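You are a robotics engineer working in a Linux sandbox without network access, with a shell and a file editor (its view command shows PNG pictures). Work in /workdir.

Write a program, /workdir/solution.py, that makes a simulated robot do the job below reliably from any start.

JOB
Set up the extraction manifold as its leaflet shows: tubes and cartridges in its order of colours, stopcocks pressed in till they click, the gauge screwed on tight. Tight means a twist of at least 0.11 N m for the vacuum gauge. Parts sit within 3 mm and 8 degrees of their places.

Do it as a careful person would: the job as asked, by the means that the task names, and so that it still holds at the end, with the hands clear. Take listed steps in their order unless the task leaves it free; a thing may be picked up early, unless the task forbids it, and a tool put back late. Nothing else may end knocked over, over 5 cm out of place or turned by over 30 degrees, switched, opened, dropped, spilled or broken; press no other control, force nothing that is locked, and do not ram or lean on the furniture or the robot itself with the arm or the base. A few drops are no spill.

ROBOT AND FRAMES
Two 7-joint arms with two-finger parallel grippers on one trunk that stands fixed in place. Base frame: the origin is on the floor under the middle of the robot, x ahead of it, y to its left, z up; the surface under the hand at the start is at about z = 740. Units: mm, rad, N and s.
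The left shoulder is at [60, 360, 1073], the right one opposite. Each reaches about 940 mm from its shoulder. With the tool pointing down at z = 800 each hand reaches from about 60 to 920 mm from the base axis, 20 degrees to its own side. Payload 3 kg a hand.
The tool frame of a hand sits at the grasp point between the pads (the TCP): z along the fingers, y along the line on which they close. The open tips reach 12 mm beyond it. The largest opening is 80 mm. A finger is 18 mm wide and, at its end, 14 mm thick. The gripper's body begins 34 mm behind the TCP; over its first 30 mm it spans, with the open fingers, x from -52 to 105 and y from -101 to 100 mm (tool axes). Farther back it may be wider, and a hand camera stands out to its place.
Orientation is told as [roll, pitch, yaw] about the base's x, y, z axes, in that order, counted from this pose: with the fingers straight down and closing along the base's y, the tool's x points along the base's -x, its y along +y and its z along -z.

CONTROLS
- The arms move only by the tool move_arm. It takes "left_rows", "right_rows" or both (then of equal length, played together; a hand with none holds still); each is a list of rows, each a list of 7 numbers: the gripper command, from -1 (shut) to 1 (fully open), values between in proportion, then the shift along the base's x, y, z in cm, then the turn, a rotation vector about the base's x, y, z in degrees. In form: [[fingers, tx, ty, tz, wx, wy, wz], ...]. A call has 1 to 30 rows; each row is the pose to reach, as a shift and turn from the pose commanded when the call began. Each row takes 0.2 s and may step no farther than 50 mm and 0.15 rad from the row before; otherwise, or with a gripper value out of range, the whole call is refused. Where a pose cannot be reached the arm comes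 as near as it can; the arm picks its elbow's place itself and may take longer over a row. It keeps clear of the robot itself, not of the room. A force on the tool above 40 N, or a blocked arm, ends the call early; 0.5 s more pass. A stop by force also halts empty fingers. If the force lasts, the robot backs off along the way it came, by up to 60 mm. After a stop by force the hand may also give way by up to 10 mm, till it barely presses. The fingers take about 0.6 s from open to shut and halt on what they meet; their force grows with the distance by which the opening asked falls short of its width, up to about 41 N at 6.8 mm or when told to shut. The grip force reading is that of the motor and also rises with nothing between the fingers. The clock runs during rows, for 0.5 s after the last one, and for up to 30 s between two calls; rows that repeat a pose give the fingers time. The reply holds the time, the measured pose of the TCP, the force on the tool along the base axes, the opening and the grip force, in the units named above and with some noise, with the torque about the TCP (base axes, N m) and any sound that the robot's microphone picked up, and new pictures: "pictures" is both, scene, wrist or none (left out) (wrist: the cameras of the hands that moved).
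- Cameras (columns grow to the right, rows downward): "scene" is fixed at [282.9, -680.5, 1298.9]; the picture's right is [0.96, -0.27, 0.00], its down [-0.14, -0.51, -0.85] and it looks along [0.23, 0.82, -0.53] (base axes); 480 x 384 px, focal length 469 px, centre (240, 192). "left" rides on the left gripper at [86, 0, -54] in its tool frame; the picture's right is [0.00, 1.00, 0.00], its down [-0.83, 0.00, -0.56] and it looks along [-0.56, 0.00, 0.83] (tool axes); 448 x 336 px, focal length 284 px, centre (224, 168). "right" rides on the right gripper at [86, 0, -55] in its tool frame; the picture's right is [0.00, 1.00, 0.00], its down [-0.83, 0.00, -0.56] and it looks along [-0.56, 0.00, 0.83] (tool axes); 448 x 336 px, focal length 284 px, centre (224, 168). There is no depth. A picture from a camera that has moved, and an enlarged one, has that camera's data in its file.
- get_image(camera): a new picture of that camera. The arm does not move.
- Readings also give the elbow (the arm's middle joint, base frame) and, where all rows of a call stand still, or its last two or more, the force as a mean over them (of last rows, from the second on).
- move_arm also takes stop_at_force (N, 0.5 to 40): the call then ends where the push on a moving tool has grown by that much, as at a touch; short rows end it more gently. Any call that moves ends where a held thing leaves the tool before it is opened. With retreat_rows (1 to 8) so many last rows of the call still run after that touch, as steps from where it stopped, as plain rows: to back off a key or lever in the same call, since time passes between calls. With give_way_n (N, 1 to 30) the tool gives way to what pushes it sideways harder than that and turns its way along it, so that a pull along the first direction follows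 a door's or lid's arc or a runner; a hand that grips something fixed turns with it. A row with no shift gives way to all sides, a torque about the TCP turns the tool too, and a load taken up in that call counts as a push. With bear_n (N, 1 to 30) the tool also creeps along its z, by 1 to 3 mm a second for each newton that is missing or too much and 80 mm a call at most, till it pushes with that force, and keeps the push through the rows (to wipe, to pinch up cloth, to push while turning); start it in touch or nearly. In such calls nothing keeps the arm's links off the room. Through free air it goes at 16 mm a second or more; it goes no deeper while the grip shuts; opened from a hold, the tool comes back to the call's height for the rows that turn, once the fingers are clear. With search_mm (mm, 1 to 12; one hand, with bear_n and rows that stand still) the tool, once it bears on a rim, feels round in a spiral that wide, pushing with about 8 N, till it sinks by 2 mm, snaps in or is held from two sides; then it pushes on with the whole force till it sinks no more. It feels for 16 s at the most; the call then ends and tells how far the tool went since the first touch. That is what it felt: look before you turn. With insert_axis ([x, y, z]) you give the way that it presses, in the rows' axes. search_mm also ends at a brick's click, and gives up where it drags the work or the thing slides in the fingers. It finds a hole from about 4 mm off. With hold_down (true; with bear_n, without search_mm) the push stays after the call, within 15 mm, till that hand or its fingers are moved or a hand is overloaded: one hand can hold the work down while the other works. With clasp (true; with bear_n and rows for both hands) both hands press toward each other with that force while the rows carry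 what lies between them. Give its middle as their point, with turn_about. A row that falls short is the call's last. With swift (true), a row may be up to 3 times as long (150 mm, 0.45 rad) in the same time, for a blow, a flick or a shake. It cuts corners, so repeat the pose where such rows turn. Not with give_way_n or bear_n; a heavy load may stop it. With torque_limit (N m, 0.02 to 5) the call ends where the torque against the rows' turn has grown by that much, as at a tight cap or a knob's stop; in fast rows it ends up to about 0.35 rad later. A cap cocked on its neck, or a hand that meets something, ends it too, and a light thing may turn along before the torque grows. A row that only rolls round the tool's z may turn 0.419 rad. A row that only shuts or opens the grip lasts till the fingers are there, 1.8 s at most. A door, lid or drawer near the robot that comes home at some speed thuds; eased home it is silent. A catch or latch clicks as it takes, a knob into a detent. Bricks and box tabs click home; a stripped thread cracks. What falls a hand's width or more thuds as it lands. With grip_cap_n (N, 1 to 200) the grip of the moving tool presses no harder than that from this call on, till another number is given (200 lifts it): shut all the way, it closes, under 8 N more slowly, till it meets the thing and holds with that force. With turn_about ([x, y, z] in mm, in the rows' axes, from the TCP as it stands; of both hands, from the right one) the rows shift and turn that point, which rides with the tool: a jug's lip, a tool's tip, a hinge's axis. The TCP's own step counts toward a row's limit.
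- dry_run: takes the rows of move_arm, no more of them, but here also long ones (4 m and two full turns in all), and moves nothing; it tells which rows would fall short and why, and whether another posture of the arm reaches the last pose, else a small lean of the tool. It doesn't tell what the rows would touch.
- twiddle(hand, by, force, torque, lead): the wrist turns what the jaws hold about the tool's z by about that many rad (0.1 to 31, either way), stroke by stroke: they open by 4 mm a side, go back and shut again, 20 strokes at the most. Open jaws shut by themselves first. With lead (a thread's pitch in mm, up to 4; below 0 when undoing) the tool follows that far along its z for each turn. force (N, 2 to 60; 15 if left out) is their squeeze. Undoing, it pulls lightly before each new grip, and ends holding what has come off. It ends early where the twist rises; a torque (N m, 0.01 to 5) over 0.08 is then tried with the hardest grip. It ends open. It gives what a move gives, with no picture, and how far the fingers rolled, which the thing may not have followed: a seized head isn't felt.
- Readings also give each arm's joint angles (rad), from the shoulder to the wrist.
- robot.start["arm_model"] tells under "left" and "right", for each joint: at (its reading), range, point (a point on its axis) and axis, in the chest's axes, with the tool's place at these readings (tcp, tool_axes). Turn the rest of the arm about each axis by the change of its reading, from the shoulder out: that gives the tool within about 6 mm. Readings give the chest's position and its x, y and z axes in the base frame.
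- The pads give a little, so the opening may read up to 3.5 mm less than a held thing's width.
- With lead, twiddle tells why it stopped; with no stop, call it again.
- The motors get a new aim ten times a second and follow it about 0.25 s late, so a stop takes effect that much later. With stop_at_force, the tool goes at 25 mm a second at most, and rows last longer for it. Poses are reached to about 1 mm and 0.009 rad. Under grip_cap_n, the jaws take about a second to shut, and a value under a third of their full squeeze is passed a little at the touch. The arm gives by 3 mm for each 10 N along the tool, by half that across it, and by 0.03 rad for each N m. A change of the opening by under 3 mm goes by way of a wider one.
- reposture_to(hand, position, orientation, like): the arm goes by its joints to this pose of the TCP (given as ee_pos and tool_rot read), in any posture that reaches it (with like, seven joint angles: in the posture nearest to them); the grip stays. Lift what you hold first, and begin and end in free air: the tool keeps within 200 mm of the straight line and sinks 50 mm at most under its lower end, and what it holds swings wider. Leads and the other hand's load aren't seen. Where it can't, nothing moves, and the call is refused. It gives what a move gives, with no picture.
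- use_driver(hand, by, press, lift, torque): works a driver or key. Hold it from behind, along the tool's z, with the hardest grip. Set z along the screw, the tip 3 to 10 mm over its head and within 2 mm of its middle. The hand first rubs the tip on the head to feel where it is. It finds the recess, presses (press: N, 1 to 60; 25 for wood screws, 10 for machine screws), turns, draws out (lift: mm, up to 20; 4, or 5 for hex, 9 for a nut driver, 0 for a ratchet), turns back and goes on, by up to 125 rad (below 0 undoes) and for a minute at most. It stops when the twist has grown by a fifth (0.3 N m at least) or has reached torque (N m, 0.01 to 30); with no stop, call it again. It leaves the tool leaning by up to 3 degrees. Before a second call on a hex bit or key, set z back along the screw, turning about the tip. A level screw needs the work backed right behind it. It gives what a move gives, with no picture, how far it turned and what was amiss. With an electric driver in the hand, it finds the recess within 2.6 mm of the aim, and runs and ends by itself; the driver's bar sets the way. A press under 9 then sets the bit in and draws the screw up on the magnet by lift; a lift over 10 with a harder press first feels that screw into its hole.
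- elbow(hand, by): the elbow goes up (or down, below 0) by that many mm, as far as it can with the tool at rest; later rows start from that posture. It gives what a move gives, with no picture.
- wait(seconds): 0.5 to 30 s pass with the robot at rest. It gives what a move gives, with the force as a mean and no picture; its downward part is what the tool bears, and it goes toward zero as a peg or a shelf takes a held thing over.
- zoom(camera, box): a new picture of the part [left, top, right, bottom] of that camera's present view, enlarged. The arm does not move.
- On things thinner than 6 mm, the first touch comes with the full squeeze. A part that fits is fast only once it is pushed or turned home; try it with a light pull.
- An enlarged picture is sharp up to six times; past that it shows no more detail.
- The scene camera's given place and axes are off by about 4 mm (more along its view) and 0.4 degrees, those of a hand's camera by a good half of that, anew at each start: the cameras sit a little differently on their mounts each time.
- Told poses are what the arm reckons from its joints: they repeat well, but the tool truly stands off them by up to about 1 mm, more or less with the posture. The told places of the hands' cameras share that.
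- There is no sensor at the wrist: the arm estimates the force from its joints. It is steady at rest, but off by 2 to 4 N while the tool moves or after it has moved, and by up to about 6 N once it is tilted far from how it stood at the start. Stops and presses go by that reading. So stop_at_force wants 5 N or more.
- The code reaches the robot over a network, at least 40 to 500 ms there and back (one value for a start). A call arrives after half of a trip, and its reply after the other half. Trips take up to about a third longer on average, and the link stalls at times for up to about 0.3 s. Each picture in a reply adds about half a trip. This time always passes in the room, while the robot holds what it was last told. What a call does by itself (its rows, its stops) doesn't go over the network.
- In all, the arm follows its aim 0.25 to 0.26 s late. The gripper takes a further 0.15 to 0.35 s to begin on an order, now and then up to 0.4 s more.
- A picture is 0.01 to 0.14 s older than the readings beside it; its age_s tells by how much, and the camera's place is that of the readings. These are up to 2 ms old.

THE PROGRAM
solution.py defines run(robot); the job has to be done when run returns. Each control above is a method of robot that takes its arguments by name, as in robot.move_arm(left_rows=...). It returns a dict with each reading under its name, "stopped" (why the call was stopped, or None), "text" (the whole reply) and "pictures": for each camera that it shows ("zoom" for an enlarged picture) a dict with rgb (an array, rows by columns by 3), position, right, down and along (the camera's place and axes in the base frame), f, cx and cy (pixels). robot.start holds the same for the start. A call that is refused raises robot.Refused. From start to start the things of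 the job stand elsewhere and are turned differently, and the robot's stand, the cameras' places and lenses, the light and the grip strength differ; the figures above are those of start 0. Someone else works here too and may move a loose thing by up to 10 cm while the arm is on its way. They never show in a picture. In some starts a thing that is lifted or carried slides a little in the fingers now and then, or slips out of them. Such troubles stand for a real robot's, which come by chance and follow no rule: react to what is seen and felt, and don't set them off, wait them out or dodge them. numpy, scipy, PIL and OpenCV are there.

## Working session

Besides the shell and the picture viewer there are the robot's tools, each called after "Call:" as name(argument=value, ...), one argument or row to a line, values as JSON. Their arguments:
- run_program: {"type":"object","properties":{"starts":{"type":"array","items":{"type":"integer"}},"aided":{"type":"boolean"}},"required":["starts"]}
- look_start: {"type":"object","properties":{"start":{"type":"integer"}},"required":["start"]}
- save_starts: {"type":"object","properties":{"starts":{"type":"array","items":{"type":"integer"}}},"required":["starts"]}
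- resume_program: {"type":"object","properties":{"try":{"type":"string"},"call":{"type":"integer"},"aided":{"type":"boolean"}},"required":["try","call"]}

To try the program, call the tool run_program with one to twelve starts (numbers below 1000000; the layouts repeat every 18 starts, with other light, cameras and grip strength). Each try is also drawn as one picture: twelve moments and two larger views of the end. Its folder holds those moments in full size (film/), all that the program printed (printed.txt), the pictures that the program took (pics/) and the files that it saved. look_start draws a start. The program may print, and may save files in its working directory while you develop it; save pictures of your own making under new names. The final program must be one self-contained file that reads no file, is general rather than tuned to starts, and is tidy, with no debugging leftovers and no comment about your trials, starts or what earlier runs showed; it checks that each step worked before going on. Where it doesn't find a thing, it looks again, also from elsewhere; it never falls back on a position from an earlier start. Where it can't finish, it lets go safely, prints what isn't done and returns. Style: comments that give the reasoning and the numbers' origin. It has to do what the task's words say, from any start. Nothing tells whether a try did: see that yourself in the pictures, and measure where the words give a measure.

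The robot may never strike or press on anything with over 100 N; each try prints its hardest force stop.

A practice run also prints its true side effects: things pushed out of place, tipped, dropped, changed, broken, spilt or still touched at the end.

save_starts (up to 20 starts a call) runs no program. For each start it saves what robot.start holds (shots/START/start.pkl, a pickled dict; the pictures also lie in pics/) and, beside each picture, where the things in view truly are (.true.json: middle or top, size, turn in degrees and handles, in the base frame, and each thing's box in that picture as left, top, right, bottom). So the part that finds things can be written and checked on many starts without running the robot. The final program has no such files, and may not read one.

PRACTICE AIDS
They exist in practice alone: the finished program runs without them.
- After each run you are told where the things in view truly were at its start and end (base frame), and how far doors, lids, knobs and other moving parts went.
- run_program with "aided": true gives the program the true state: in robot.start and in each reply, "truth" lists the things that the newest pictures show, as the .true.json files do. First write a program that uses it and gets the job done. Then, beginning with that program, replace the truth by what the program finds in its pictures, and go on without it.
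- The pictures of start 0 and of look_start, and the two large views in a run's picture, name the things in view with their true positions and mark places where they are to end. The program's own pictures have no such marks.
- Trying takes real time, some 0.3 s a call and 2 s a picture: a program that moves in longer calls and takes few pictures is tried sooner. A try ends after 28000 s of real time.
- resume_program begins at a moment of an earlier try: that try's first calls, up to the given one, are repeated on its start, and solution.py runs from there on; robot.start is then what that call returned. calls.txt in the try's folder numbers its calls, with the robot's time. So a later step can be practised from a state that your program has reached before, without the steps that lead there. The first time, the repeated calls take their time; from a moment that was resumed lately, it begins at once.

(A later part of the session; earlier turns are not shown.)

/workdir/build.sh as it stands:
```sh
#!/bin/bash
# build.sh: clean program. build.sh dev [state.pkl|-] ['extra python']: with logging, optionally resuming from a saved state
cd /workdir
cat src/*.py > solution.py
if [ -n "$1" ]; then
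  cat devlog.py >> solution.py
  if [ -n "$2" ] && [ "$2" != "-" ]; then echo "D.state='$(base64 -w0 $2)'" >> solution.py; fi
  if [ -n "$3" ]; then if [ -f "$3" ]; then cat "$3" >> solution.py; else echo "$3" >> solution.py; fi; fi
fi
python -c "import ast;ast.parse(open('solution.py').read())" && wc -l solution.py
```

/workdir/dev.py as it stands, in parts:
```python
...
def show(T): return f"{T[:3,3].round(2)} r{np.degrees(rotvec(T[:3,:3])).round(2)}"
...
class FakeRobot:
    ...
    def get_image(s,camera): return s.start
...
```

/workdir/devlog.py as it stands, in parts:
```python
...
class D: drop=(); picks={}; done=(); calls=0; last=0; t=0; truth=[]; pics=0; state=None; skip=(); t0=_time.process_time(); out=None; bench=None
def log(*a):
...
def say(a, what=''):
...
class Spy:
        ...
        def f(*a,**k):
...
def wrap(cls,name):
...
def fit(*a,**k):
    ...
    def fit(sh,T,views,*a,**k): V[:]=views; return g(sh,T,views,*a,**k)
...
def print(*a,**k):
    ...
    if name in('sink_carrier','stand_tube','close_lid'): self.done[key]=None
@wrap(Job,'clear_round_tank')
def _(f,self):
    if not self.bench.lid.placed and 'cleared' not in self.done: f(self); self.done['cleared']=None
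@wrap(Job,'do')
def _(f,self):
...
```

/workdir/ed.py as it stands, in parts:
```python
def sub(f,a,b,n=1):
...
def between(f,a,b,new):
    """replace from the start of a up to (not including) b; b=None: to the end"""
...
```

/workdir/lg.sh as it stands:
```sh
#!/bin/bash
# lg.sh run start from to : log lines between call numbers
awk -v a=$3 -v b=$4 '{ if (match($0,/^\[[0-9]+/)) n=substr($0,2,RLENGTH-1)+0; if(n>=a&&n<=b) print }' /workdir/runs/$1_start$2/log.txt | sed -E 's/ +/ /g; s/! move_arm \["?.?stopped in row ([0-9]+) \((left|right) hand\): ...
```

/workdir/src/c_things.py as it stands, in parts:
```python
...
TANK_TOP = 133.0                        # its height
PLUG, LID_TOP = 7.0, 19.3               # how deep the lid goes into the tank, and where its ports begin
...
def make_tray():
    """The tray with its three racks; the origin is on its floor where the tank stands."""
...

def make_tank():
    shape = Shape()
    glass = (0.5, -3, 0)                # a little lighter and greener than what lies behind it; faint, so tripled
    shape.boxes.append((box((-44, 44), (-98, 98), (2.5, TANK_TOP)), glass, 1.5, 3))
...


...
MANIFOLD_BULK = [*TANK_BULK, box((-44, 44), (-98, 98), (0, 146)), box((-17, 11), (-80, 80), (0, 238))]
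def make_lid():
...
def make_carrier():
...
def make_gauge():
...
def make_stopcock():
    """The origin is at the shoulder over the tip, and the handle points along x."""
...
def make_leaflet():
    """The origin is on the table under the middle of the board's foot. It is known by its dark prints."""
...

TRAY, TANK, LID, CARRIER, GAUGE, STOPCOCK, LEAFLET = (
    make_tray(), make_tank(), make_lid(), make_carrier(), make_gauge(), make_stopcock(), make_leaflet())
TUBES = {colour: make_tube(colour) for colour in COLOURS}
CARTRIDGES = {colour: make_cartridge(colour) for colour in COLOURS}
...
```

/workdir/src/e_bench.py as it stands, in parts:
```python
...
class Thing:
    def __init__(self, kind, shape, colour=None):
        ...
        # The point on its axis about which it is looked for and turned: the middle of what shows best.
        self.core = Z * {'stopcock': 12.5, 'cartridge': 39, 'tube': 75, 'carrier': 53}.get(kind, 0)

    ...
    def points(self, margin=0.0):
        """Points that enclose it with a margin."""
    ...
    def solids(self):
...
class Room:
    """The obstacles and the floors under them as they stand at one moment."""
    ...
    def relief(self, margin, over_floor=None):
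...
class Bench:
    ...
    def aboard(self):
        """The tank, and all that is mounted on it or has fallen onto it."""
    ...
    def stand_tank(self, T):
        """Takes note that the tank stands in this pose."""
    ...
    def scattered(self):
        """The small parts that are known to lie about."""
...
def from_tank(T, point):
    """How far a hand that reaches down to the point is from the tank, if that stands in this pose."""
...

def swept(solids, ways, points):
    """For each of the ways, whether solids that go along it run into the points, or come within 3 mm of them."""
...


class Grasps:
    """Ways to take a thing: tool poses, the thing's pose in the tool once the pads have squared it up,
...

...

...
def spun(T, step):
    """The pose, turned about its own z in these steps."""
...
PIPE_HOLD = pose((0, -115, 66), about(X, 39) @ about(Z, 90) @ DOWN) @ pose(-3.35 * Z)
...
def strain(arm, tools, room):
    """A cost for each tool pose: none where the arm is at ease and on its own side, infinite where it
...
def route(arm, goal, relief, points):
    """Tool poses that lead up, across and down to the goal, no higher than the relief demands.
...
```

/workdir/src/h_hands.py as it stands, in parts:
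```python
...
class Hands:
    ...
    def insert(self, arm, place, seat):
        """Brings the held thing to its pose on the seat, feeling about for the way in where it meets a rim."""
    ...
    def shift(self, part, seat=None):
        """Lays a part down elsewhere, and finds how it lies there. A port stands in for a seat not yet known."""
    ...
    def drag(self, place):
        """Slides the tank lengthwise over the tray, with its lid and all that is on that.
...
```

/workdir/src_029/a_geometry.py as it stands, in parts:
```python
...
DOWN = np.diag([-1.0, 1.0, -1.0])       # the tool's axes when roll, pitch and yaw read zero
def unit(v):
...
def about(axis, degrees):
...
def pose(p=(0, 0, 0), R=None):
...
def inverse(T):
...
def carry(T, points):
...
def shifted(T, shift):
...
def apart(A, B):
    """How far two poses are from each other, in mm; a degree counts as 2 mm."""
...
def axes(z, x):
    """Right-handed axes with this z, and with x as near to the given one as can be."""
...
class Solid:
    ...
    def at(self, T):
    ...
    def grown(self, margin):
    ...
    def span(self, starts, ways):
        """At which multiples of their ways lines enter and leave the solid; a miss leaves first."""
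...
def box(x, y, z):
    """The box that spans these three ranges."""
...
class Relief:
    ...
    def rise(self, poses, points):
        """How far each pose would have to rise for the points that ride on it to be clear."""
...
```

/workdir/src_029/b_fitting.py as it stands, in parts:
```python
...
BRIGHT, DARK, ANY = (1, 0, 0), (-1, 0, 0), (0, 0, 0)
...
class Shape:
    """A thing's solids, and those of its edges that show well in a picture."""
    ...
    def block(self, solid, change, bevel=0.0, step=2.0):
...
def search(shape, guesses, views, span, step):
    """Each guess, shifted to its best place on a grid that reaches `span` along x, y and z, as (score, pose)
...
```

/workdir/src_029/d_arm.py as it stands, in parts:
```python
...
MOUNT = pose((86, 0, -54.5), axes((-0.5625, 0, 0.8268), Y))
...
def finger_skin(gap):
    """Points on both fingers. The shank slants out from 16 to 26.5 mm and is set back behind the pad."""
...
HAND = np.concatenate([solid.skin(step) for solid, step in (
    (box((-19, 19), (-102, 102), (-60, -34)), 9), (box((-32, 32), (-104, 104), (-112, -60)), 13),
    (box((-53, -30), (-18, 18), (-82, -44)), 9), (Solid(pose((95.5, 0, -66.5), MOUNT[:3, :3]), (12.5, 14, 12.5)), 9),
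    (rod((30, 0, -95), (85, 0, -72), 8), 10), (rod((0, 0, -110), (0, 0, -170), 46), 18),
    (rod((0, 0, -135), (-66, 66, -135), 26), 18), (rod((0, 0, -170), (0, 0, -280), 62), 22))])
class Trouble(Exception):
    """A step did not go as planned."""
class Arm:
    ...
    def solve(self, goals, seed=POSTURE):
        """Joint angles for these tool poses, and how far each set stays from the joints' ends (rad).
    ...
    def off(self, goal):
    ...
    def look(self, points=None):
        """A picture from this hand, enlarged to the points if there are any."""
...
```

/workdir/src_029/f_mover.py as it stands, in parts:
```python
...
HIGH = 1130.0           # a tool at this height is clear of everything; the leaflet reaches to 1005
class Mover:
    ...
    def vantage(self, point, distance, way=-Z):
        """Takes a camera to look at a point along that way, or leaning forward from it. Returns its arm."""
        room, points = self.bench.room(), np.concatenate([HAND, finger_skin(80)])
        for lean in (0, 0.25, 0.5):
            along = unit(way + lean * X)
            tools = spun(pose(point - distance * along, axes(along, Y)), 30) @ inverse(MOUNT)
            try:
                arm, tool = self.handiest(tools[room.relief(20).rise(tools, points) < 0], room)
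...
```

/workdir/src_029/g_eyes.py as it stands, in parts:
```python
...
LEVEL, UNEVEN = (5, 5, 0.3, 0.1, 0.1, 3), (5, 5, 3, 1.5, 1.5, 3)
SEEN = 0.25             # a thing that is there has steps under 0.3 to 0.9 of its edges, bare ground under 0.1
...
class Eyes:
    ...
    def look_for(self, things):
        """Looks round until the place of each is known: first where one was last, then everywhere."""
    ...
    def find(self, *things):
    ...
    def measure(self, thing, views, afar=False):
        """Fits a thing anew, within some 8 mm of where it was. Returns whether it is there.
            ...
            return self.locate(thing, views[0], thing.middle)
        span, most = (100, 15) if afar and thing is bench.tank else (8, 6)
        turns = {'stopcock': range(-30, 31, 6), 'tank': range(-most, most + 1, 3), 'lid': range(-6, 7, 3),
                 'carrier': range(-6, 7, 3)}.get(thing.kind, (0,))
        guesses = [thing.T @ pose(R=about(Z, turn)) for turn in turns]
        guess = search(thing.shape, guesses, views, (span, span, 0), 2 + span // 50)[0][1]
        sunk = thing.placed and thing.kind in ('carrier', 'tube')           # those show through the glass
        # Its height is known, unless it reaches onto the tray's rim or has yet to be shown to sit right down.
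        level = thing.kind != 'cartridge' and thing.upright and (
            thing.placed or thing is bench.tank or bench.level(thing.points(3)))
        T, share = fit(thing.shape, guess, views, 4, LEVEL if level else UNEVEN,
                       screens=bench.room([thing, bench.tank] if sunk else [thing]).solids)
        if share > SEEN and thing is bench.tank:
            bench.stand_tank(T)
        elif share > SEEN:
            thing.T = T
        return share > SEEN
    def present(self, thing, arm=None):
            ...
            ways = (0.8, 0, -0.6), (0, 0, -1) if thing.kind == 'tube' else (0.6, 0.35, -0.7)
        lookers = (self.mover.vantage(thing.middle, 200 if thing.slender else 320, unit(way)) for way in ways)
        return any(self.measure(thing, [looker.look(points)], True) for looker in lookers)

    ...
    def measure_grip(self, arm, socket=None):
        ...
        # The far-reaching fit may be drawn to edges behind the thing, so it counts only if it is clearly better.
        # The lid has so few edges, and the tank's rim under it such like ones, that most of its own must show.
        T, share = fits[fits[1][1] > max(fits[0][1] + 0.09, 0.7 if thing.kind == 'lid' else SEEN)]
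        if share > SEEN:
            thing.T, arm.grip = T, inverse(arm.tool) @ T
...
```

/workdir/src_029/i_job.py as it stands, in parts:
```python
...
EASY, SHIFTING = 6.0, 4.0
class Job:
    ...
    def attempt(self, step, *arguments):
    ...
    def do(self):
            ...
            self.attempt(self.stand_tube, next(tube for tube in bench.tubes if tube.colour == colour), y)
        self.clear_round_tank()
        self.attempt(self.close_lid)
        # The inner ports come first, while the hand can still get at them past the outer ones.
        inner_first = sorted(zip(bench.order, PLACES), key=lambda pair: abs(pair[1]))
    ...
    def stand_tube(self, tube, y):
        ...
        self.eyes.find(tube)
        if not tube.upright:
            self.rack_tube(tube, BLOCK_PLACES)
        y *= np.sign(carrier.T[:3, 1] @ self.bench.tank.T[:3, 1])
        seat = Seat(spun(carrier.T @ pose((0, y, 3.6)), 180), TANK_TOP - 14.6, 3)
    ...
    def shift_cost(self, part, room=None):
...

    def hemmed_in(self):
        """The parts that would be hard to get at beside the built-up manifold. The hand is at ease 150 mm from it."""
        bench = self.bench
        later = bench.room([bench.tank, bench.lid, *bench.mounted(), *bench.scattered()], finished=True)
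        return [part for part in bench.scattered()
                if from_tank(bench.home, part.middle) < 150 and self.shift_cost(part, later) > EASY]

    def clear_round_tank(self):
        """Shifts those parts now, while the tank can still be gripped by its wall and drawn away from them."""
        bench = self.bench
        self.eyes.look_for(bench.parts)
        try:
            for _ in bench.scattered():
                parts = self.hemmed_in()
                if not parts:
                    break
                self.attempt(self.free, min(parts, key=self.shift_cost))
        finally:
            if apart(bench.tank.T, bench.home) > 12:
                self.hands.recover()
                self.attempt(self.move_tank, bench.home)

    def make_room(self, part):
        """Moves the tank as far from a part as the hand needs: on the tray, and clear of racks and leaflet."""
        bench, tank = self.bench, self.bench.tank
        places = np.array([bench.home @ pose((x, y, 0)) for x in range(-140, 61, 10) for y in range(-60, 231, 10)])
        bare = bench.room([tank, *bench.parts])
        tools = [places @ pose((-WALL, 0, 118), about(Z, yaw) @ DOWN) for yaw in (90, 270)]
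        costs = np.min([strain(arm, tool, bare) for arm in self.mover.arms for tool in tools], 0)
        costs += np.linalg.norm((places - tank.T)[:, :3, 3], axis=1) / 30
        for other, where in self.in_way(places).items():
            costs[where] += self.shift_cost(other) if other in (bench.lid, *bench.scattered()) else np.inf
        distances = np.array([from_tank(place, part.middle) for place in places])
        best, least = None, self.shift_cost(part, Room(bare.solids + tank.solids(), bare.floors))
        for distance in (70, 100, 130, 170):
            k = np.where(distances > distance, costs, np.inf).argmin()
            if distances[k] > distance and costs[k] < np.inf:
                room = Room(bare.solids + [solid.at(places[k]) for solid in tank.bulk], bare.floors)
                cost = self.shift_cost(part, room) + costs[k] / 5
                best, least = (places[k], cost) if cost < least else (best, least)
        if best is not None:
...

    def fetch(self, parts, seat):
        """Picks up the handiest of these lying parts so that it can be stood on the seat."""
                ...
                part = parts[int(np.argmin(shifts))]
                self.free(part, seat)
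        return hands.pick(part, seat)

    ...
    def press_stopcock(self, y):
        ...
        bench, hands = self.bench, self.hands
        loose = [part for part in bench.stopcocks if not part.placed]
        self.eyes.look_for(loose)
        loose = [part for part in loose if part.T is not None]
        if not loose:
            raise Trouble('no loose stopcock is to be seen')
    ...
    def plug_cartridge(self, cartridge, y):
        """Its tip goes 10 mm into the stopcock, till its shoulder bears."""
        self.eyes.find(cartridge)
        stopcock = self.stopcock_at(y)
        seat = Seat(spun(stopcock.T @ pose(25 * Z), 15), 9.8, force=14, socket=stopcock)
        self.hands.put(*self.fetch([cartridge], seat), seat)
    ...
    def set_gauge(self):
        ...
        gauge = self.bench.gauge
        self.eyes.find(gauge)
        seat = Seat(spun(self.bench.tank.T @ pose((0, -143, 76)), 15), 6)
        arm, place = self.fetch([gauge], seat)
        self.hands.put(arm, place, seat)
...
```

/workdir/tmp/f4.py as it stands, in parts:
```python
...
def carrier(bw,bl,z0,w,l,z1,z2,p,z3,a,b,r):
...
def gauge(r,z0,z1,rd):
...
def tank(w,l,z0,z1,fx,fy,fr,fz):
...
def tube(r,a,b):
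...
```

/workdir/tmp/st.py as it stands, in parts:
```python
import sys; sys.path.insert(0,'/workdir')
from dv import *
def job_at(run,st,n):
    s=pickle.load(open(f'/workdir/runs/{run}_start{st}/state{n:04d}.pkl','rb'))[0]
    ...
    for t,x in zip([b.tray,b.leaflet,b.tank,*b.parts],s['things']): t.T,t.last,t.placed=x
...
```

```bash
cd /workdir; python - <<'E'
from ed import *
sub('c',"""def make_tank():
    shape = Shape()
""","""def make_tank(closed):
    shape = Shape()
    if closed:
        shape.block(box((-44, 44), (-98, 98), (TANK_TOP, TANK_TOP - PLUG + LID_TOP)), BRIGHT, 1, 4)
""")
sub('c',"""TRAY, TANK, LID, CARRIER, GAUGE, STOPCOCK, LEAFLET = (
    make_tray(), make_tank(), make_lid(), make_carrier(), make_gauge(), make_stopcock(), make_leaflet())
""","""TRAY, LID, CARRIER, GAUGE, STOPCOCK, LEAFLET = (
    make_tray(), make_lid(), make_carrier(), make_gauge(), make_stopcock(), make_leaflet())
TANK, CLOSED_TANK = make_tank(False), make_tank(True)
""")
between('g',"        span, most = (100, 15) if afar","        if share > SEEN and thing is bench.tank:","""        span, most = (100, 15) if afar and thing is bench.tank else (8, 6)
        turns = {'stopcock': range(-30, 31, 6), 'tank': range(-most, most + 1, 3), 'lid': range(-6, 7, 3),
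                 'carrier': range(-6, 7, 3)}.get(thing.kind, (0,))
        shape, clear = thing.shape, [thing]
        if thing is bench.tank and bench.lid.placed:
            shape, clear = CLOSED_TANK, [thing, bench.lid]
        elif thing.placed and thing.kind in ('carrier', 'tube'):            # those show through the glass
            clear.append(bench.tank)
        guesses = [thing.T @ pose(R=about(Z, turn)) for turn in turns]
        guess = search(shape, guesses, views, (span, span, 0), 2 + span // 50)[0][1]
        # Its height is known, unless it reaches onto the tray's rim or has yet to be shown to sit right down.
        level = thing.kind != 'cartridge' and thing.upright and (
            thing.placed or thing is bench.tank or bench.level(thing.points(3)))
        T, share = fit(shape, guess, views, 4, LEVEL if level else UNEVEN, screens=bench.room(clear).solids)
""")
sub('g',"""        lookers = (self.mover.vantage(thing.middle, 200 if thing.slender else 320, unit(way)) for way in ways)
""","""        elif thing is self.bench.tank and self.bench.lid.placed:        # from above, the lid would hide the valve
            ways = (0.3, 0.5, -0.8), (0.6, 0.3, -0.75)
        lookers = (self.mover.vantage(thing.middle, 200 if thing.slender else 320, unit(way)) for way in ways)
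""")
sub('g',"""        # The lid has so few edges, and the tank's rim under it such like ones, that most of its own must show.
        T, share = fits[fits[1][1] > max(fits[0][1] + 0.09, 0.7 if thing.kind == 'lid' else SEEN)]
""","""        # For the lid it never does: the tank's rim under it has edges just like its own.
        T, share = fits[fits[1][1] > max(fits[0][1] + 0.09, SEEN) and thing.kind != 'lid']
""")
sub('e',"""{'stopcock': 12.5, 'cartridge': 39, 'tube': 75, 'carrier': 53}""","""{'stopcock': 12.5, 'cartridge': 39, 'tube': 75, 'carrier': 53, 'tank': 0}""") if 0 else None
# vantage
sub('f',"""        \"\"\"Takes a camera to look at a point along that way, or leaning forward from it. Returns its arm.\"\"\"""","""        \"\"\"Takes a camera to look at a point along that way; if something is in the hand's way, then leaning
        forward from it or from farther off. Returns its arm.\"\"\"""")
sub('f',"""        for lean in (0, 0.25, 0.5):
            along = unit(way + lean * X)
            tools = spun(pose(point - distance * along, axes(along, Y)), 30) @ inverse(MOUNT)
""","""        for farther, lean in itertools.product((0, 80, 160), (0, 0.25, 0.5)):
            along = unit(way + lean * X)
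            tools = spun(pose(point - (distance + farther) * along, axes(along, Y)), 30) @ inverse(MOUNT)
""")
# job
sub('i',"""        self.clear_round_tank()
        self.attempt(self.close_lid)
""","""        self.attempt(self.close_lid)
""")
between('i',"    def hemmed_in(self):","    def fetch(self, parts, seat):",'''    def hemmed_in(self):
        """The parts that are hard to get at beside the built-up manifold. The hand is at ease 150 mm from it."""
        bench = self.bench
        parts = [part for part in bench.scattered() if part not in bench.aboard()]
        away = bench.aboard() if apart(bench.tank.T, bench.home) > 10 else []
        later = bench.room([*away, *parts, *[bench.lid] * (not bench.lid.placed)], finished=True)
        return [part for part in parts if from_tank(bench.home, part.middle) < 150 and self.shift_cost(part, later) > EASY]

    def clear_round_tank(self):
        """Shifts those parts, with the tank drawn away from them if need be, and brings the tank home again."""
        bench = self.bench
        self.eyes.look_for(bench.parts)
        for _ in bench.scattered():
            parts = self.hemmed_in()
            if not parts:
                break
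            self.free(min(parts, key=self.shift_cost), True)
        if apart(bench.tank.T, bench.home) > 10:
            self.move_tank(bench.home)

    def make_room(self, part):
        """Slides the tank away from a part. The tray lets it go 220 mm to the left, the racks 70 mm to the right."""
        bench, costs = self.bench, []
        room = bench.room(bench.aboard())
        bare = bench.room([*bench.aboard(), *bench.scattered()])
        places = np.array([bench.tank.T] + [bench.home @ pose(y * Y) for y in (220, 170, 120, -70)])
        for place in places:
            beside = Room(bare.solids + [solid.at(place) for solid in MANIFOLD_BULK], bare.floors)
            tools = np.linspace(bench.tank.T, place, 8) @ PIPE_HOLD
            efforts = [self.shift_cost(other) for other in self.in_way(place)]
            efforts.append(min(strain(arm, tools[-1:], room)[0] for arm in self.mover.arms) / 5)
            costs.append(self.shift_cost(part, beside) + sum(efforts))
            if (room.relief(4).rise(tools, HAND) > 0).any():
                costs[-1] = np.inf
        best = np.argmax(costs <= min(costs) + 1)           # the longer moves free other parts as well
        if best:
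            self.move_tank(places[best])

    def in_way(self, place):
        """The loose parts that are in the tank's way to this place."""
        bench, way = self.bench, (place - self.bench.tank.T)[:3, 3]
        return [part for part in bench.parts if part.T is not None and part not in bench.aboard()
                and swept(bench.tank.solids(), way, carry(part.T, part.skin))]

    def move_tank(self, place):
        """Moves the tank with all that is in it, after clearing its way."""
        bench = self.bench
        bench.berth = place
        for part in sorted(self.in_way(place), key=self.shift_cost):
            self.hands.shift(part)
        self.hands.drag(place)

    def free(self, part, movable=False, seat=None):
        """Shifts a part to a clear spot, and before it what keeps the hand from it: other parts, or the tank."""
        bench = self.bench
        for _ in range(4):
            cost = self.shift_cost(part)
            if cost < EASY:
                break
            near = {other: self.shift_cost(other) for other in bench.scattered()
                    if other is not part and np.linalg.norm(other.middle - part.middle) < 130}
            near = {other: effort + np.linalg.norm(other.middle - part.middle) / 50
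                    for other, effort in near.items() if effort < 2 * EASY}
            if near and self.shift_cost(part, bench.room([part, *near])) + 2 < cost:
                left = {other: min(self.shift_cost(part, bench.room([part, other])), 30) for other in near}
                self.hands.shift(min(near, key=lambda other: near[other] + left[other]))
            elif movable and self.shift_cost(part, bench.room([part, *near, *bench.aboard()])) + 2 < cost:
                self.make_room(part)
                movable = False
            else:
                break
        self.hands.shift(part, seat)

''')
sub('i',"                self.free(part, seat)\n","                self.free(part, seat=seat)\n")
sub('i',"""        loose = [part for part in bench.stopcocks if not part.placed]
        self.eyes.look_for(loose)
        loose = [part for part in loose if part.T is not None]
""","""        self.clear_round_tank()
        loose = [part for part in bench.stopcocks if part.T is not None and not part.placed]
""")
sub('i',"""        self.eyes.find(cartridge)
""","""        self.eyes.find(cartridge)
        self.clear_round_tank()
""")
sub('i',"""        self.eyes.find(gauge)
""","""        self.eyes.find(gauge)
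        self.clear_round_tank()
""")
sub('i',"""        if not tube.upright:
            self.rack_tube""","""        if not tube.upright:
            self.clear_round_tank()
            self.rack_tube""")
between('e',"def swept(solids, ways, points):","class Grasps:",'''def swept(solids, way, points):
    """Whether solids that go along this way run into the points, or come within 3 mm of them."""
    spans = (solid.grown(margin).span(points, -way) for solid in solids for margin in (0, 3))
    return any(((0 < enter) & (enter < leave) & (enter < 1)).any() for enter, leave in spans)


''')
sub('devlog.py',"""@wrap(Job,'clear_round_tank')
def _(f,self):
    if not self.bench.lid.placed and 'cleared' not in self.done: f(self); self.done['cleared']=None
""","""@wrap(Hands,'drag')
def _(f,self,place):
    log('DRAG to',(place-self.bench.home)[:2,3].round()); f(self,place)
""")
E
cat > tmp/x30.py <<'E'
@wrap(Hands,'drag')
def _(f,self,place):
    mv=Arm.move
    def move(arm,*g,**k):
        if k.get('step')==10 and k.get('hold')==1 and len(g)==1:
            say(arm,'  gripped'); T0=arm.tool; n=int(apart(T0,g[0])/75)+1
            for j in range(1,n+1): r=mv(arm,pose(T0[:3,3]+(g[0]-T0)[:3,3]*j/n,g[0][:3,:3]),**k); say(arm,'  pull')
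            arm.robot.get_image(camera='scene'); log([ (t['centre'],t['yaw'],t['tilt']) for t in D.truth if 'tank' in t['name']]); return r
        return mv(arm,*g,**k)
    Arm.move=move
    try: f(self,place)
    finally:
        Arm.move=mv; tank=self.bench.tank; T0=tank.T
        for way,dist,z in (((0.6,0.3,-0.75),320,0),((0.3,0.5,-0.8),320,70),((0,0.35,-0.9),330,70)):
            arm=self.mover.vantage(carry(tank.T,(0,-30*(z>0),z)),dist,unit(way)); self.eyes.measure(tank,[arm.look(tank.points(12))],True); self.bench.stand_tank(T0)
Job.tighten_gauge=lambda s:None; Job.review=lambda self:(_ for _ in ()).throw(Trouble('test over'))
E
ls runs/029_start73/state04*; ./build.sh dev runs/029_start73/state0466.pkl tmp/x30.py; cat > tmp/t54.py <<'E'
import sys; sys.path.insert(0,'/workdir/tmp')
from st import *
import resource
job,b=job_at('029',73,466)
job.move_tank=lambda p:print('move',(p-b.home)[:3,3])
t0=time.time(); parts=job.hemmed_in(); print([p.name for p in parts],time.time()-t0)
job.make_room(parts[0]); print(time.time()-t0)
job,b=job_at('029',74,109)
t=[t for t in b.tubes if not t.placed][0]; t.T=b.carrier.T@pose((0,-69*np.sign(b.carrier.T[1,1]),3.6)); t.placed=True
b.lid.T=b.tank.T@pose(126*Z); b.lid.placed=True
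job.move_tank=lambda p:print('move',(p-b.home)[:3,3])
t0=time.time(); parts=job.hemmed_in(); print([p.name for p in parts],time.time()-t0,resource.getrusage(0).ru_maxrss/1e3)
for p in parts: job.make_room(p); print(time.time()-t0,resource.getrusage(0).ru_maxrss/1e3)
E
python tmp/t54.py
```

```text
runs/029_start73/state0411.pkl
runs/029_start73/state0466.pkl
2378 solution.py
['gauge'] 0.6011650562286377
move [  0.71 220.    -0.3 ]
3.711465358734131
['stopcock', 'red cartridge', 'blue cartridge'] 3.5097317695617676 221.812
move [  1.93 219.99  -0.48]
8.753082275390625 221.812
move [  1.93 219.99  -0.48]
15.380735397338867 222.964
move [  1.93 219.99  -0.48]
22.427322387695312 222.964
```

Call:
resume_program(
  try="runs/029_start73",
  call=466,
  aided=true,
)

```text
start 73: the program ran to its end; ended at 2027 s after 166 calls; force stops 0; side effects: none; picture: runs/030_start73/film.png
truly, at the start (base frame, mm): tube carrier middle [444.0, 354.0, 802.0], turned -131.0 degrees; manifold lid middle [585.0, 338.0, 767.0], turned -90.0 degrees; collection tube middle [610.0, -174.0, 796.0], turned -90.0 degrees; extraction cartridge middle [447.0, 200.0, 755.0], turned -80.0 degrees; collection tube middle [610.0, -90.0, 796.0], turned -90.0 degrees; extraction cartridge middle [470.0, -81.0, 755.0], turned 0.0 degrees; collection tube middle [610.0, -216.0, 796.0], turned -90.0 degrees; extraction cartridge middle [382.0, -171.0, 755.0], turned -155.0 degrees; collection tube middle [610.0, -132.0, 796.0], turned -90.0 degrees; extraction cartridge middle [499.0, -244.0, 757.0], turned 58.0 degrees; stopcock middle [330.0, 78.0, 746.0], turned -37.0 degrees; stopcock middle [705.0, -148.0, 746.0], turned -133.0 degrees; stopcock middle [332.0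, -143.0, 746.0], turned -134.0 degrees; stopcock middle [415.0, 118.0, 752.0], turned 41.0 degrees; vacuum gauge middle [462.0, 26.0, 762.0], turned 132.0 degrees; manifold tank middle [550.0, 79.0, 812.0], turned -90.0 degrees
truly, at the end (base frame, mm): tube carrier middle [551.0, 326.0, 813.0], turned 90.0 degrees; manifold lid middle [552.0, 329.0, 893.0], turned -90.0 degrees; collection tube middle [551.0, 394.0, 811.0], turned -91.0 degrees; extraction cartridge middle [552.0, 397.0, 944.0], turned -80.0 degrees; collection tube middle [551.0, 354.0, 811.0], turned -89.0 degrees; collection tube middle [551.0, 297.0, 811.0], turned -102.0 degrees; stopcock middle [547.0, 357.0, 899.0], turned -90.0 degrees; stopcock middle [547.0, 398.0, 899.0], turned -90.0 degrees; vacuum gauge middle [628.0, 629.0, 756.0], turned -170.0 degrees
Trouble: the right hand cannot get where it should.
Trouble: the right hand cannot get where it should.
Trouble: the right hand cannot get where it should.
Trouble: the right hand cannot get where it should.
Trouble: the right hand cannot get where it should.
Trouble: the left hand cannot get where it should.
Trouble: no hand has room to take the gauge.
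Trouble: no hand has room to take the gauge.
Stopping: it went wrong 8 times over.
Not done: gauge, tightening the gauge.
robot 2027s cpu 800s calls 632 pics 26
```

```bash
cd /workdir; ./lg.sh 030 73 466 640 210 | head -70
```

```text
[468 0s] STEP click_again state2 cpu 1 pics 2
[468 0s] STEP set_gauge state2 cpu 1 pics 2
[468 0s] DRAG to [1. 220.]
[471 1230s] gripped right p[550.4 -9.2 814.4] z[0. 0.62 -0.78] F[2.5, -1.4, 0.2] gap 12.0 gf 23.1
[472 1233s] pull right p[552.5 57.5 814.4] z[0. 0.62 -0.78] F[1.6, -14.3, 0.2] gap 12.0 gf 23.2
[473 1236s] pull right p[551.5 138.6 813.8] z[0. 0.62 -0.78] F[0.6, -14.9, 0.9] gap 12.0 gf 22.7
[474 1238s] pull right p[551.4 212. 813.9] z[0. 0.63 -0.77] F[1.1, -13.7, 0.1] gap 12.0 gf 22.9
[475 1238s] [([552.0, 298.0, 812.0], -90.0, 0)]
[475 1238s] dragged right p[551.4 212. 813.9] z[0. 0.63 -0.77] F[1.1, -13.7, 0.1] gap 12.0 gf 22.9
[481 1251s] measure tank [0.6] moved [0.7 -0.2 0.9] [0. -0. -0.] at [552. 300. 812.] tilt 0 ERR [0.3 0.8 0.4] ttilt 0 dyaw -0.2
[484 1262s] measure tank [0.54] moved [-1.8 -1.9 -0.6] [-0. -0. 0.] at [550. 298. 812.] tilt 0 ERR [-1.6 -1.1 -0.3] ttilt 0 dyaw -0.1
[486 1267s] measure tank [0.53] moved [-0.4 -0.5 -0.] [-0. -0. 0.] at [552. 299. 812.] tilt 0 ERR [-0.3 0.3 0.3] ttilt 0 dyaw -0.1
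[488 1271s] measure tank [0.56] moved [-0.6 1.4 0.2] [-0. 0. 0.] at [552. 301. 813.] tilt 0 ERR [-0.2 2.2 0.6] ttilt 0 dyaw -0.2
[488 1271s] SHIFT gauge
[488 1271s] PICK gauge
[490 1281s] ELBOW left planned/before/after z [1350. 1298. 1344.] [0.1 0.4 0.6 2.2 -0.3 0.8 0.1] tool off 0.4
[491 1281s] measure gauge [0.95] moved [1.7 0.5 0.1] [-0. -0. 0.] at [465. 27. 762.] tilt 0 ERR [-0.3 0.2 0.2] ttilt 0
[491 1281s] grasp gauge left cost 3.1 toolz [-0.1 0.1 -0.99] w 50 axis [0.14 0. -0.99] at [-4.6 -0. 32.7]
[496 1292s] holds left p[464.7 28. 824.3] z[-0.1 0.1 -0.99] F[0.5, 1.2, -2.2] gap 39.1 gf 22.6
[498 1303s] lower gauge off [0.3 -0.2 0.4] left p[488.7 588. 774.2] z[-0.1 -0.1 -0.99] F[1.6, 1.5, 0.6] gap 38.9 gf 22.4
[501 1308s] DRAG to [0. 0.]
[512 1352s] measure tank [0.52] moved [-0.1 -0.8 -0.4] [0. -0. 0.] at [552. 299. 812.] tilt 0 ERR [-0. 0. -0.] ttilt 0 dyaw -0.1
[514 1357s] measure tank [0.51] moved [-0.3 -0.3 0.2] [0. -0. 0.] at [552. 300. 812.] tilt 0 ERR [-0.1 0.5 0.5] ttilt 0 dyaw -0.1
[516 1361s] measure tank [0.55] moved [-0.6 1.9 0.2] [-0. 0. -0.] at [552. 302. 813.] tilt 0 ERR [-0.3 2.7 0.6] ttilt 0 dyaw -0.3
[516 1361s] TROUBLE the right hand cannot get where it should
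[517 1363s] DRAG to [0. 0.]
[528 1410s] measure tank [0.52] moved [0.2 -1. -0.1] [0. -0. 0.] at [552. 299. 812.] tilt 0 ERR [0.1 -0.3 0.2] ttilt 0 dyaw -0.2
[530 1415s] measure tank [0.5] moved [-0. -0.7 0.1] [0. -0. 0.] at [552. 299. 812.] tilt 0 ERR [0. 0.1 0.4] ttilt 0 dyaw -0.1
[532 1419s] measure tank [0.5] moved [0.1 -0.6 0.1] [-0. -0. 0.] at [552. 299. 813.] tilt 0 ERR [0.3 0.2 0.5] ttilt 0 dyaw -0.2
[532 1419s] TROUBLE the right hand cannot get where it should
[533 1421s] DRAG to [0. 0.]
[544 1470s] ELBOW left planned/before/after z [1394. 1369. 1390.] [-0.7 -0.2 1.2 2.6 -0.4 0.9 0.5] tool off 0.6
[545 1470s] measure tank [0.52] moved [0.4 -0.7 -0.1] [0. -0. 0.] at [552. 299. 812.] tilt 0 ERR [0.4 0. 0.2] ttilt 0 dyaw -0.2
[547 1475s] measure tank [0.52] moved [-0.4 -0.7 -0.2] [-0. -0. 0.] at [552. 299. 812.] tilt 0 ERR [-0.3 0.1 0.2] ttilt 0 dyaw -0.1
[549 1479s] measure tank [0.57] moved [-0.5 2. 0.2] [-0. 0. 0.] at [552. 302. 813.] tilt 0 ERR [-0.2 2.9 0.6] ttilt 0 dyaw -0.2
[549 1479s] TROUBLE the right hand cannot get where it should
[550 1481s] DRAG to [0. 0.]
[561 1530s] ELBOW left planned/before/after z [1395. 1371. 1390.] [-0.7 -0.2 1.2 2.6 -0.4 0.9 0.5] tool off 0.4
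[562 1530s] measure tank [0.51] moved [0.1 -0.5 -0.3] [0. -0. 0.] at [552. 299. 812.] tilt 0 ERR [0.1 0.3 0.1] ttilt 0 dyaw -0.1
[564 1535s] measure tank [0.52] moved [-0.6 -0.2 0.1] [0. -0. 0.] at [552. 300. 813.] tilt 0 ERR [-0.4 0.5 0.5] ttilt 0 dyaw -0.1
[566 1539s] measure tank [0.58] moved [-0.4 1.9 0.1] [0. 0. 0.] at [552. 302. 813.] tilt 0 ERR [-0.1 2.6 0.8] ttilt 0 dyaw -0.2
[566 1539s] TROUBLE the right hand cannot get where it should
[567 1541s] DRAG to [0. 0.]
[578 1586s] measure tank [0.36] moved [1.4 -0.1 -0.4] [-0. 0. -0.] at [554. 299. 814.] tilt 0 ERR [1.6 -0.4 2.5] ttilt 0 dyaw -0.3
[580 1591s] measure tank [0.36] moved [4.8 9.1 -0.] [0. -0. 0.] at [557. 300. 832.] tilt 0 ERR [5. 0.6 20.1] ttilt 0 dyaw -0.1
[583 1602s] ELBOW left planned/before/after z [1314. 1278. 1310.] [0.3 0.5 0.4 1.4 -0.7 2.1 -0.3] tool off 1.2
[584 1602s] measure tank [0.19] moved [0. 0. 0.] [0. -0. 0.] at [552. 278. 859.] tilt 0 ERR [0.1 -21.4 47.4] ttilt 0 dyaw -0.3
[584 1602s] TROUBLE the right hand cannot get where it should
[585 1604s] DRAG to [0. 0.]
[586 1606s] swing left
[590 1620s] ELBOW right planned/before/after z [1376. 1123. 1370.] [2.6 -0.2 -2.1 2.2 0.8 0.6 -1.7] tool off 0.3
[592 1624s] gripped right p[550.6 -41.4 950.9] z[0. 0.64 -0.77] F[0.8, 0.2, 0.0] gap 0.0 gf 17.9
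[593 1627s] pull right p[550.5 -25.1 883.] z[0. 0.63 -0.78] F[-0.5, -0.4, -1.7] gap 0.0 gf 18.4
[594 1630s] pull right p[550.7 -7.6 813.7] z[0. 0.62 -0.78] F[0.1, -0.9, -0.1] gap 0.0 gf 17.9
[595 1630s] []
[595 1630s] dragged right p[550.7 -7.6 813.7] z[0. 0.62 -0.78] F[0.1, -0.9, -0.1] gap 0.0 gf 17.9
[599 1667s] swing right
[602 1718s] TROUBLE the left hand cannot get where it should
[603 1726s] SHIFT gauge
[603 1726s] PICK gauge
[606 1765s] measure gauge [0.98] moved [0.2 -0. 0.] [-0. 0. -0.] at [489. 588. 756.] tilt 0 ERR [0.1 0.1 0.] ttilt 0
[606 1765s] grasp gauge left cost 3.1 toolz [-0.22 -0.13 -0.97] w 50 axis [-0.26 -0. -0.97] at [8.5 -0. 31.9]
[611 1804s] holds left p[489.3 588. 817.5] z[-0.22 -0.13 -0.97] F[-0.5, 0.2, -2.2] gap 38.6 gf 23.1
[613 1838s] lower gauge off [0.8 0.8 0.6] left p[569.8 629.8 774.6] z[-0.22 -0.13 -0.97] F[1.9, 0.4, -0.3] gap 38.6 gf 23.0
[616 1843s] PICK gauge
[616 1843s] TROUBLE no hand has room to take the gauge
[617 1874s] SHIFT gauge
[617 1874s] PICK gauge
[620 1916s] ELBOW left planned/before/after z [1323. 1278. 1318.] [-0.1 0.5 -0.4 2. 0.3 0.9 -0.1] tool off 0.6
[621 1916s] measure gauge [0.95] moved [0.2 0.3 0.1] [0. -0. -0.] at [569. 630. 756.] tilt 0 ERR [-0.6 -0.3 0.1] ttilt 0
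```

```bash
cd /workdir; sed -n 30,50p runs/030_start73/calls.txt; ls runs/030_start73 | head -30; cat > tmp/t55.py <<'E'
import sys; sys.path.insert(0,'/workdir/tmp')
from st import *
job,b=job_at('029',73,466); b.gauge.T=pose((489,588,740)); b.stand_tank(b.home@pose(220*Y))
arm=job.mover.arms[1]; w=pose((330,-560,HIGH),DOWN); arm.joints=arm.solve([w])[0][0]; arm.tool=w
goal=shifted(b.tank.T@PIPE_HOLD,40*Z); print(arm.joints,arm.solve([goal]))
P=np.concatenate([HAND,finger_skin(30)]); path=route(arm,goal,b.room().relief(12),P)
if path:
    j,m=arm.solve(path)
    for T,q,k in zip(path,j,m): print(T[:3,3].round(),T[:3,2].round(1),q.round(1),k.round(2))
else: print('none')
E
python tmp/t55.py
```

```text
30 85.0 s move_arm
31 85.3 s zoom
32 93.0 s move_arm
33 94.2 s move_arm
34 94.5 s zoom
35 97.2 s move_arm
36 98.4 s move_arm
37 100.6 s move_arm
38 102.2 s move_arm
39 103.8 s move_arm
40 104.1 s zoom
41 109.8 s move_arm
42 112.6 s move_arm
43 113.0 s zoom
44 114.3 s move_arm
45 119.7 s move_arm
46 123.5 s move_arm
47 125.3 s move_arm
48 126.9 s move_arm
49 128.1 s move_arm
50 128.4 s zoom
calls.txt
film
film.png
log.txt
pics
printed.txt
solution.py
state0002.pkl
v0481_measure.pkl
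v0484_measure.pkl
v0486_measure.pkl
v0488_measure.pkl
v0491_measure.pkl
v0512_measure.pkl
v0514_measure.pkl
v0516_measure.pkl
v0528_measure.pkl
v0530_measure.pkl
v0532_measure.pkl
v0545_measure.pkl
v0547_measure.pkl
v0549_measure.pkl
v0562_measure.pkl
v0564_measure.pkl
v0566_measure.pkl
v0578_measure.pkl
v0580_measure.pkl
v0584_measure.pkl
v0606_measure.pkl
v0621_measure.pkl
[-0.39 -0.73 -0.21  2.57 -0.14  1.3  -0.5 ] (array([[ 0.59,  0.79,  0.31,  1.64,  0.83,  0.35, -1.55]]), array([0.8]))
[ 330. -560. 1130.] [ 0.  0. -1.] [-0.4 -0.7 -0.2  2.6 -0.1  1.3 -0.5] 0.47
[ 341. -521. 1116.] [ 0.  0. -1.] [-0.3 -0.8 -0.2  2.6 -0.1  1.3 -0.5] 0.4
[ 352. -483. 1102.] [ 0.1  0.  -1. ] [-0.2 -0.8 -0.2  2.7 -0.1  1.2 -0.5] 0.34
[ 363. -444. 1089.] [ 0.1  0.  -1. ] [-0.1 -0.8 -0.1  2.8 -0.1  1.1 -0.5] 0.28
[ 374. -406. 1075.] [ 0.1  0.1 -1. ] [-0.1 -0.8 -0.1  2.8 -0.   1.1 -0.5] 0.24
[ 385. -367. 1061.] [ 0.1  0.1 -1. ] [ 0.  -0.8 -0.1  2.8  0.   1.  -0.6] 0.21
[ 396. -328. 1047.] [ 0.1  0.1 -1. ] [ 0.1 -0.7 -0.1  2.8  0.1  0.9 -0.6] 0.2
[ 408. -290. 1033.] [ 0.1  0.2 -1. ] [ 0.2 -0.7 -0.   2.8  0.1  0.8 -0.6] 0.19
[ 419. -251. 1020.] [ 0.2  0.2 -1. ] [ 0.3 -0.6 -0.   2.8  0.2  0.7 -0.7] 0.21
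[ 430. -213. 1006.] [ 0.2  0.2 -1. ] [ 0.4 -0.5 -0.   2.8  0.3  0.6 -0.8] 0.24
[ 441. -174.  992.] [ 0.2  0.3 -0.9] [ 0.4 -0.4  0.   2.8  0.4  0.5 -0.9] 0.28
[ 452. -135.  978.] [ 0.2  0.3 -0.9] [ 0.5 -0.2  0.   2.7  0.5  0.4 -1. ] 0.34
[463. -97. 965.] [ 0.2  0.4 -0.9] [ 0.6 -0.1 -0.   2.6  0.6  0.4 -1.1] 0.42
[474. -58. 951.] [ 0.1  0.4 -0.9] [ 0.6 -0.   0.   2.5  0.8  0.3 -1.3] 0.52
[485. -20. 937.] [ 0.1  0.4 -0.9] [ 0.7  0.1  0.   2.4  0.9  0.3 -1.4] 0.62
[496.  19. 923.] [ 0.1  0.5 -0.9] [ 0.7  0.2  0.1  2.3  1.   0.3 -1.5] 0.73
[507.  58. 913.] [ 0.1  0.5 -0.8] [ 0.6  0.3  0.1  2.2  1.   0.3 -1.6] 0.85
[518.  96. 913.] [ 0.1  0.6 -0.8] [ 0.6  0.4  0.1  2.1  1.   0.4 -1.6] 0.94
[529. 135. 913.] [ 0.   0.6 -0.8] [ 0.6  0.5  0.2  2.   1.   0.4 -1.6] 0.96
[540. 173. 913.] [ 0.   0.6 -0.8] [ 0.7  0.6  0.2  1.8  0.9  0.4 -1.5] 0.99
[551. 212. 913.] [ 0.   0.6 -0.8] [ 0.7  0.7  0.2  1.7  0.8  0.4 -1.5] 0.84
[551. 212. 854.] [ 0.   0.6 -0.8] [ 0.6  0.8  0.3  1.6  0.8  0.4 -1.5] 0.8
```

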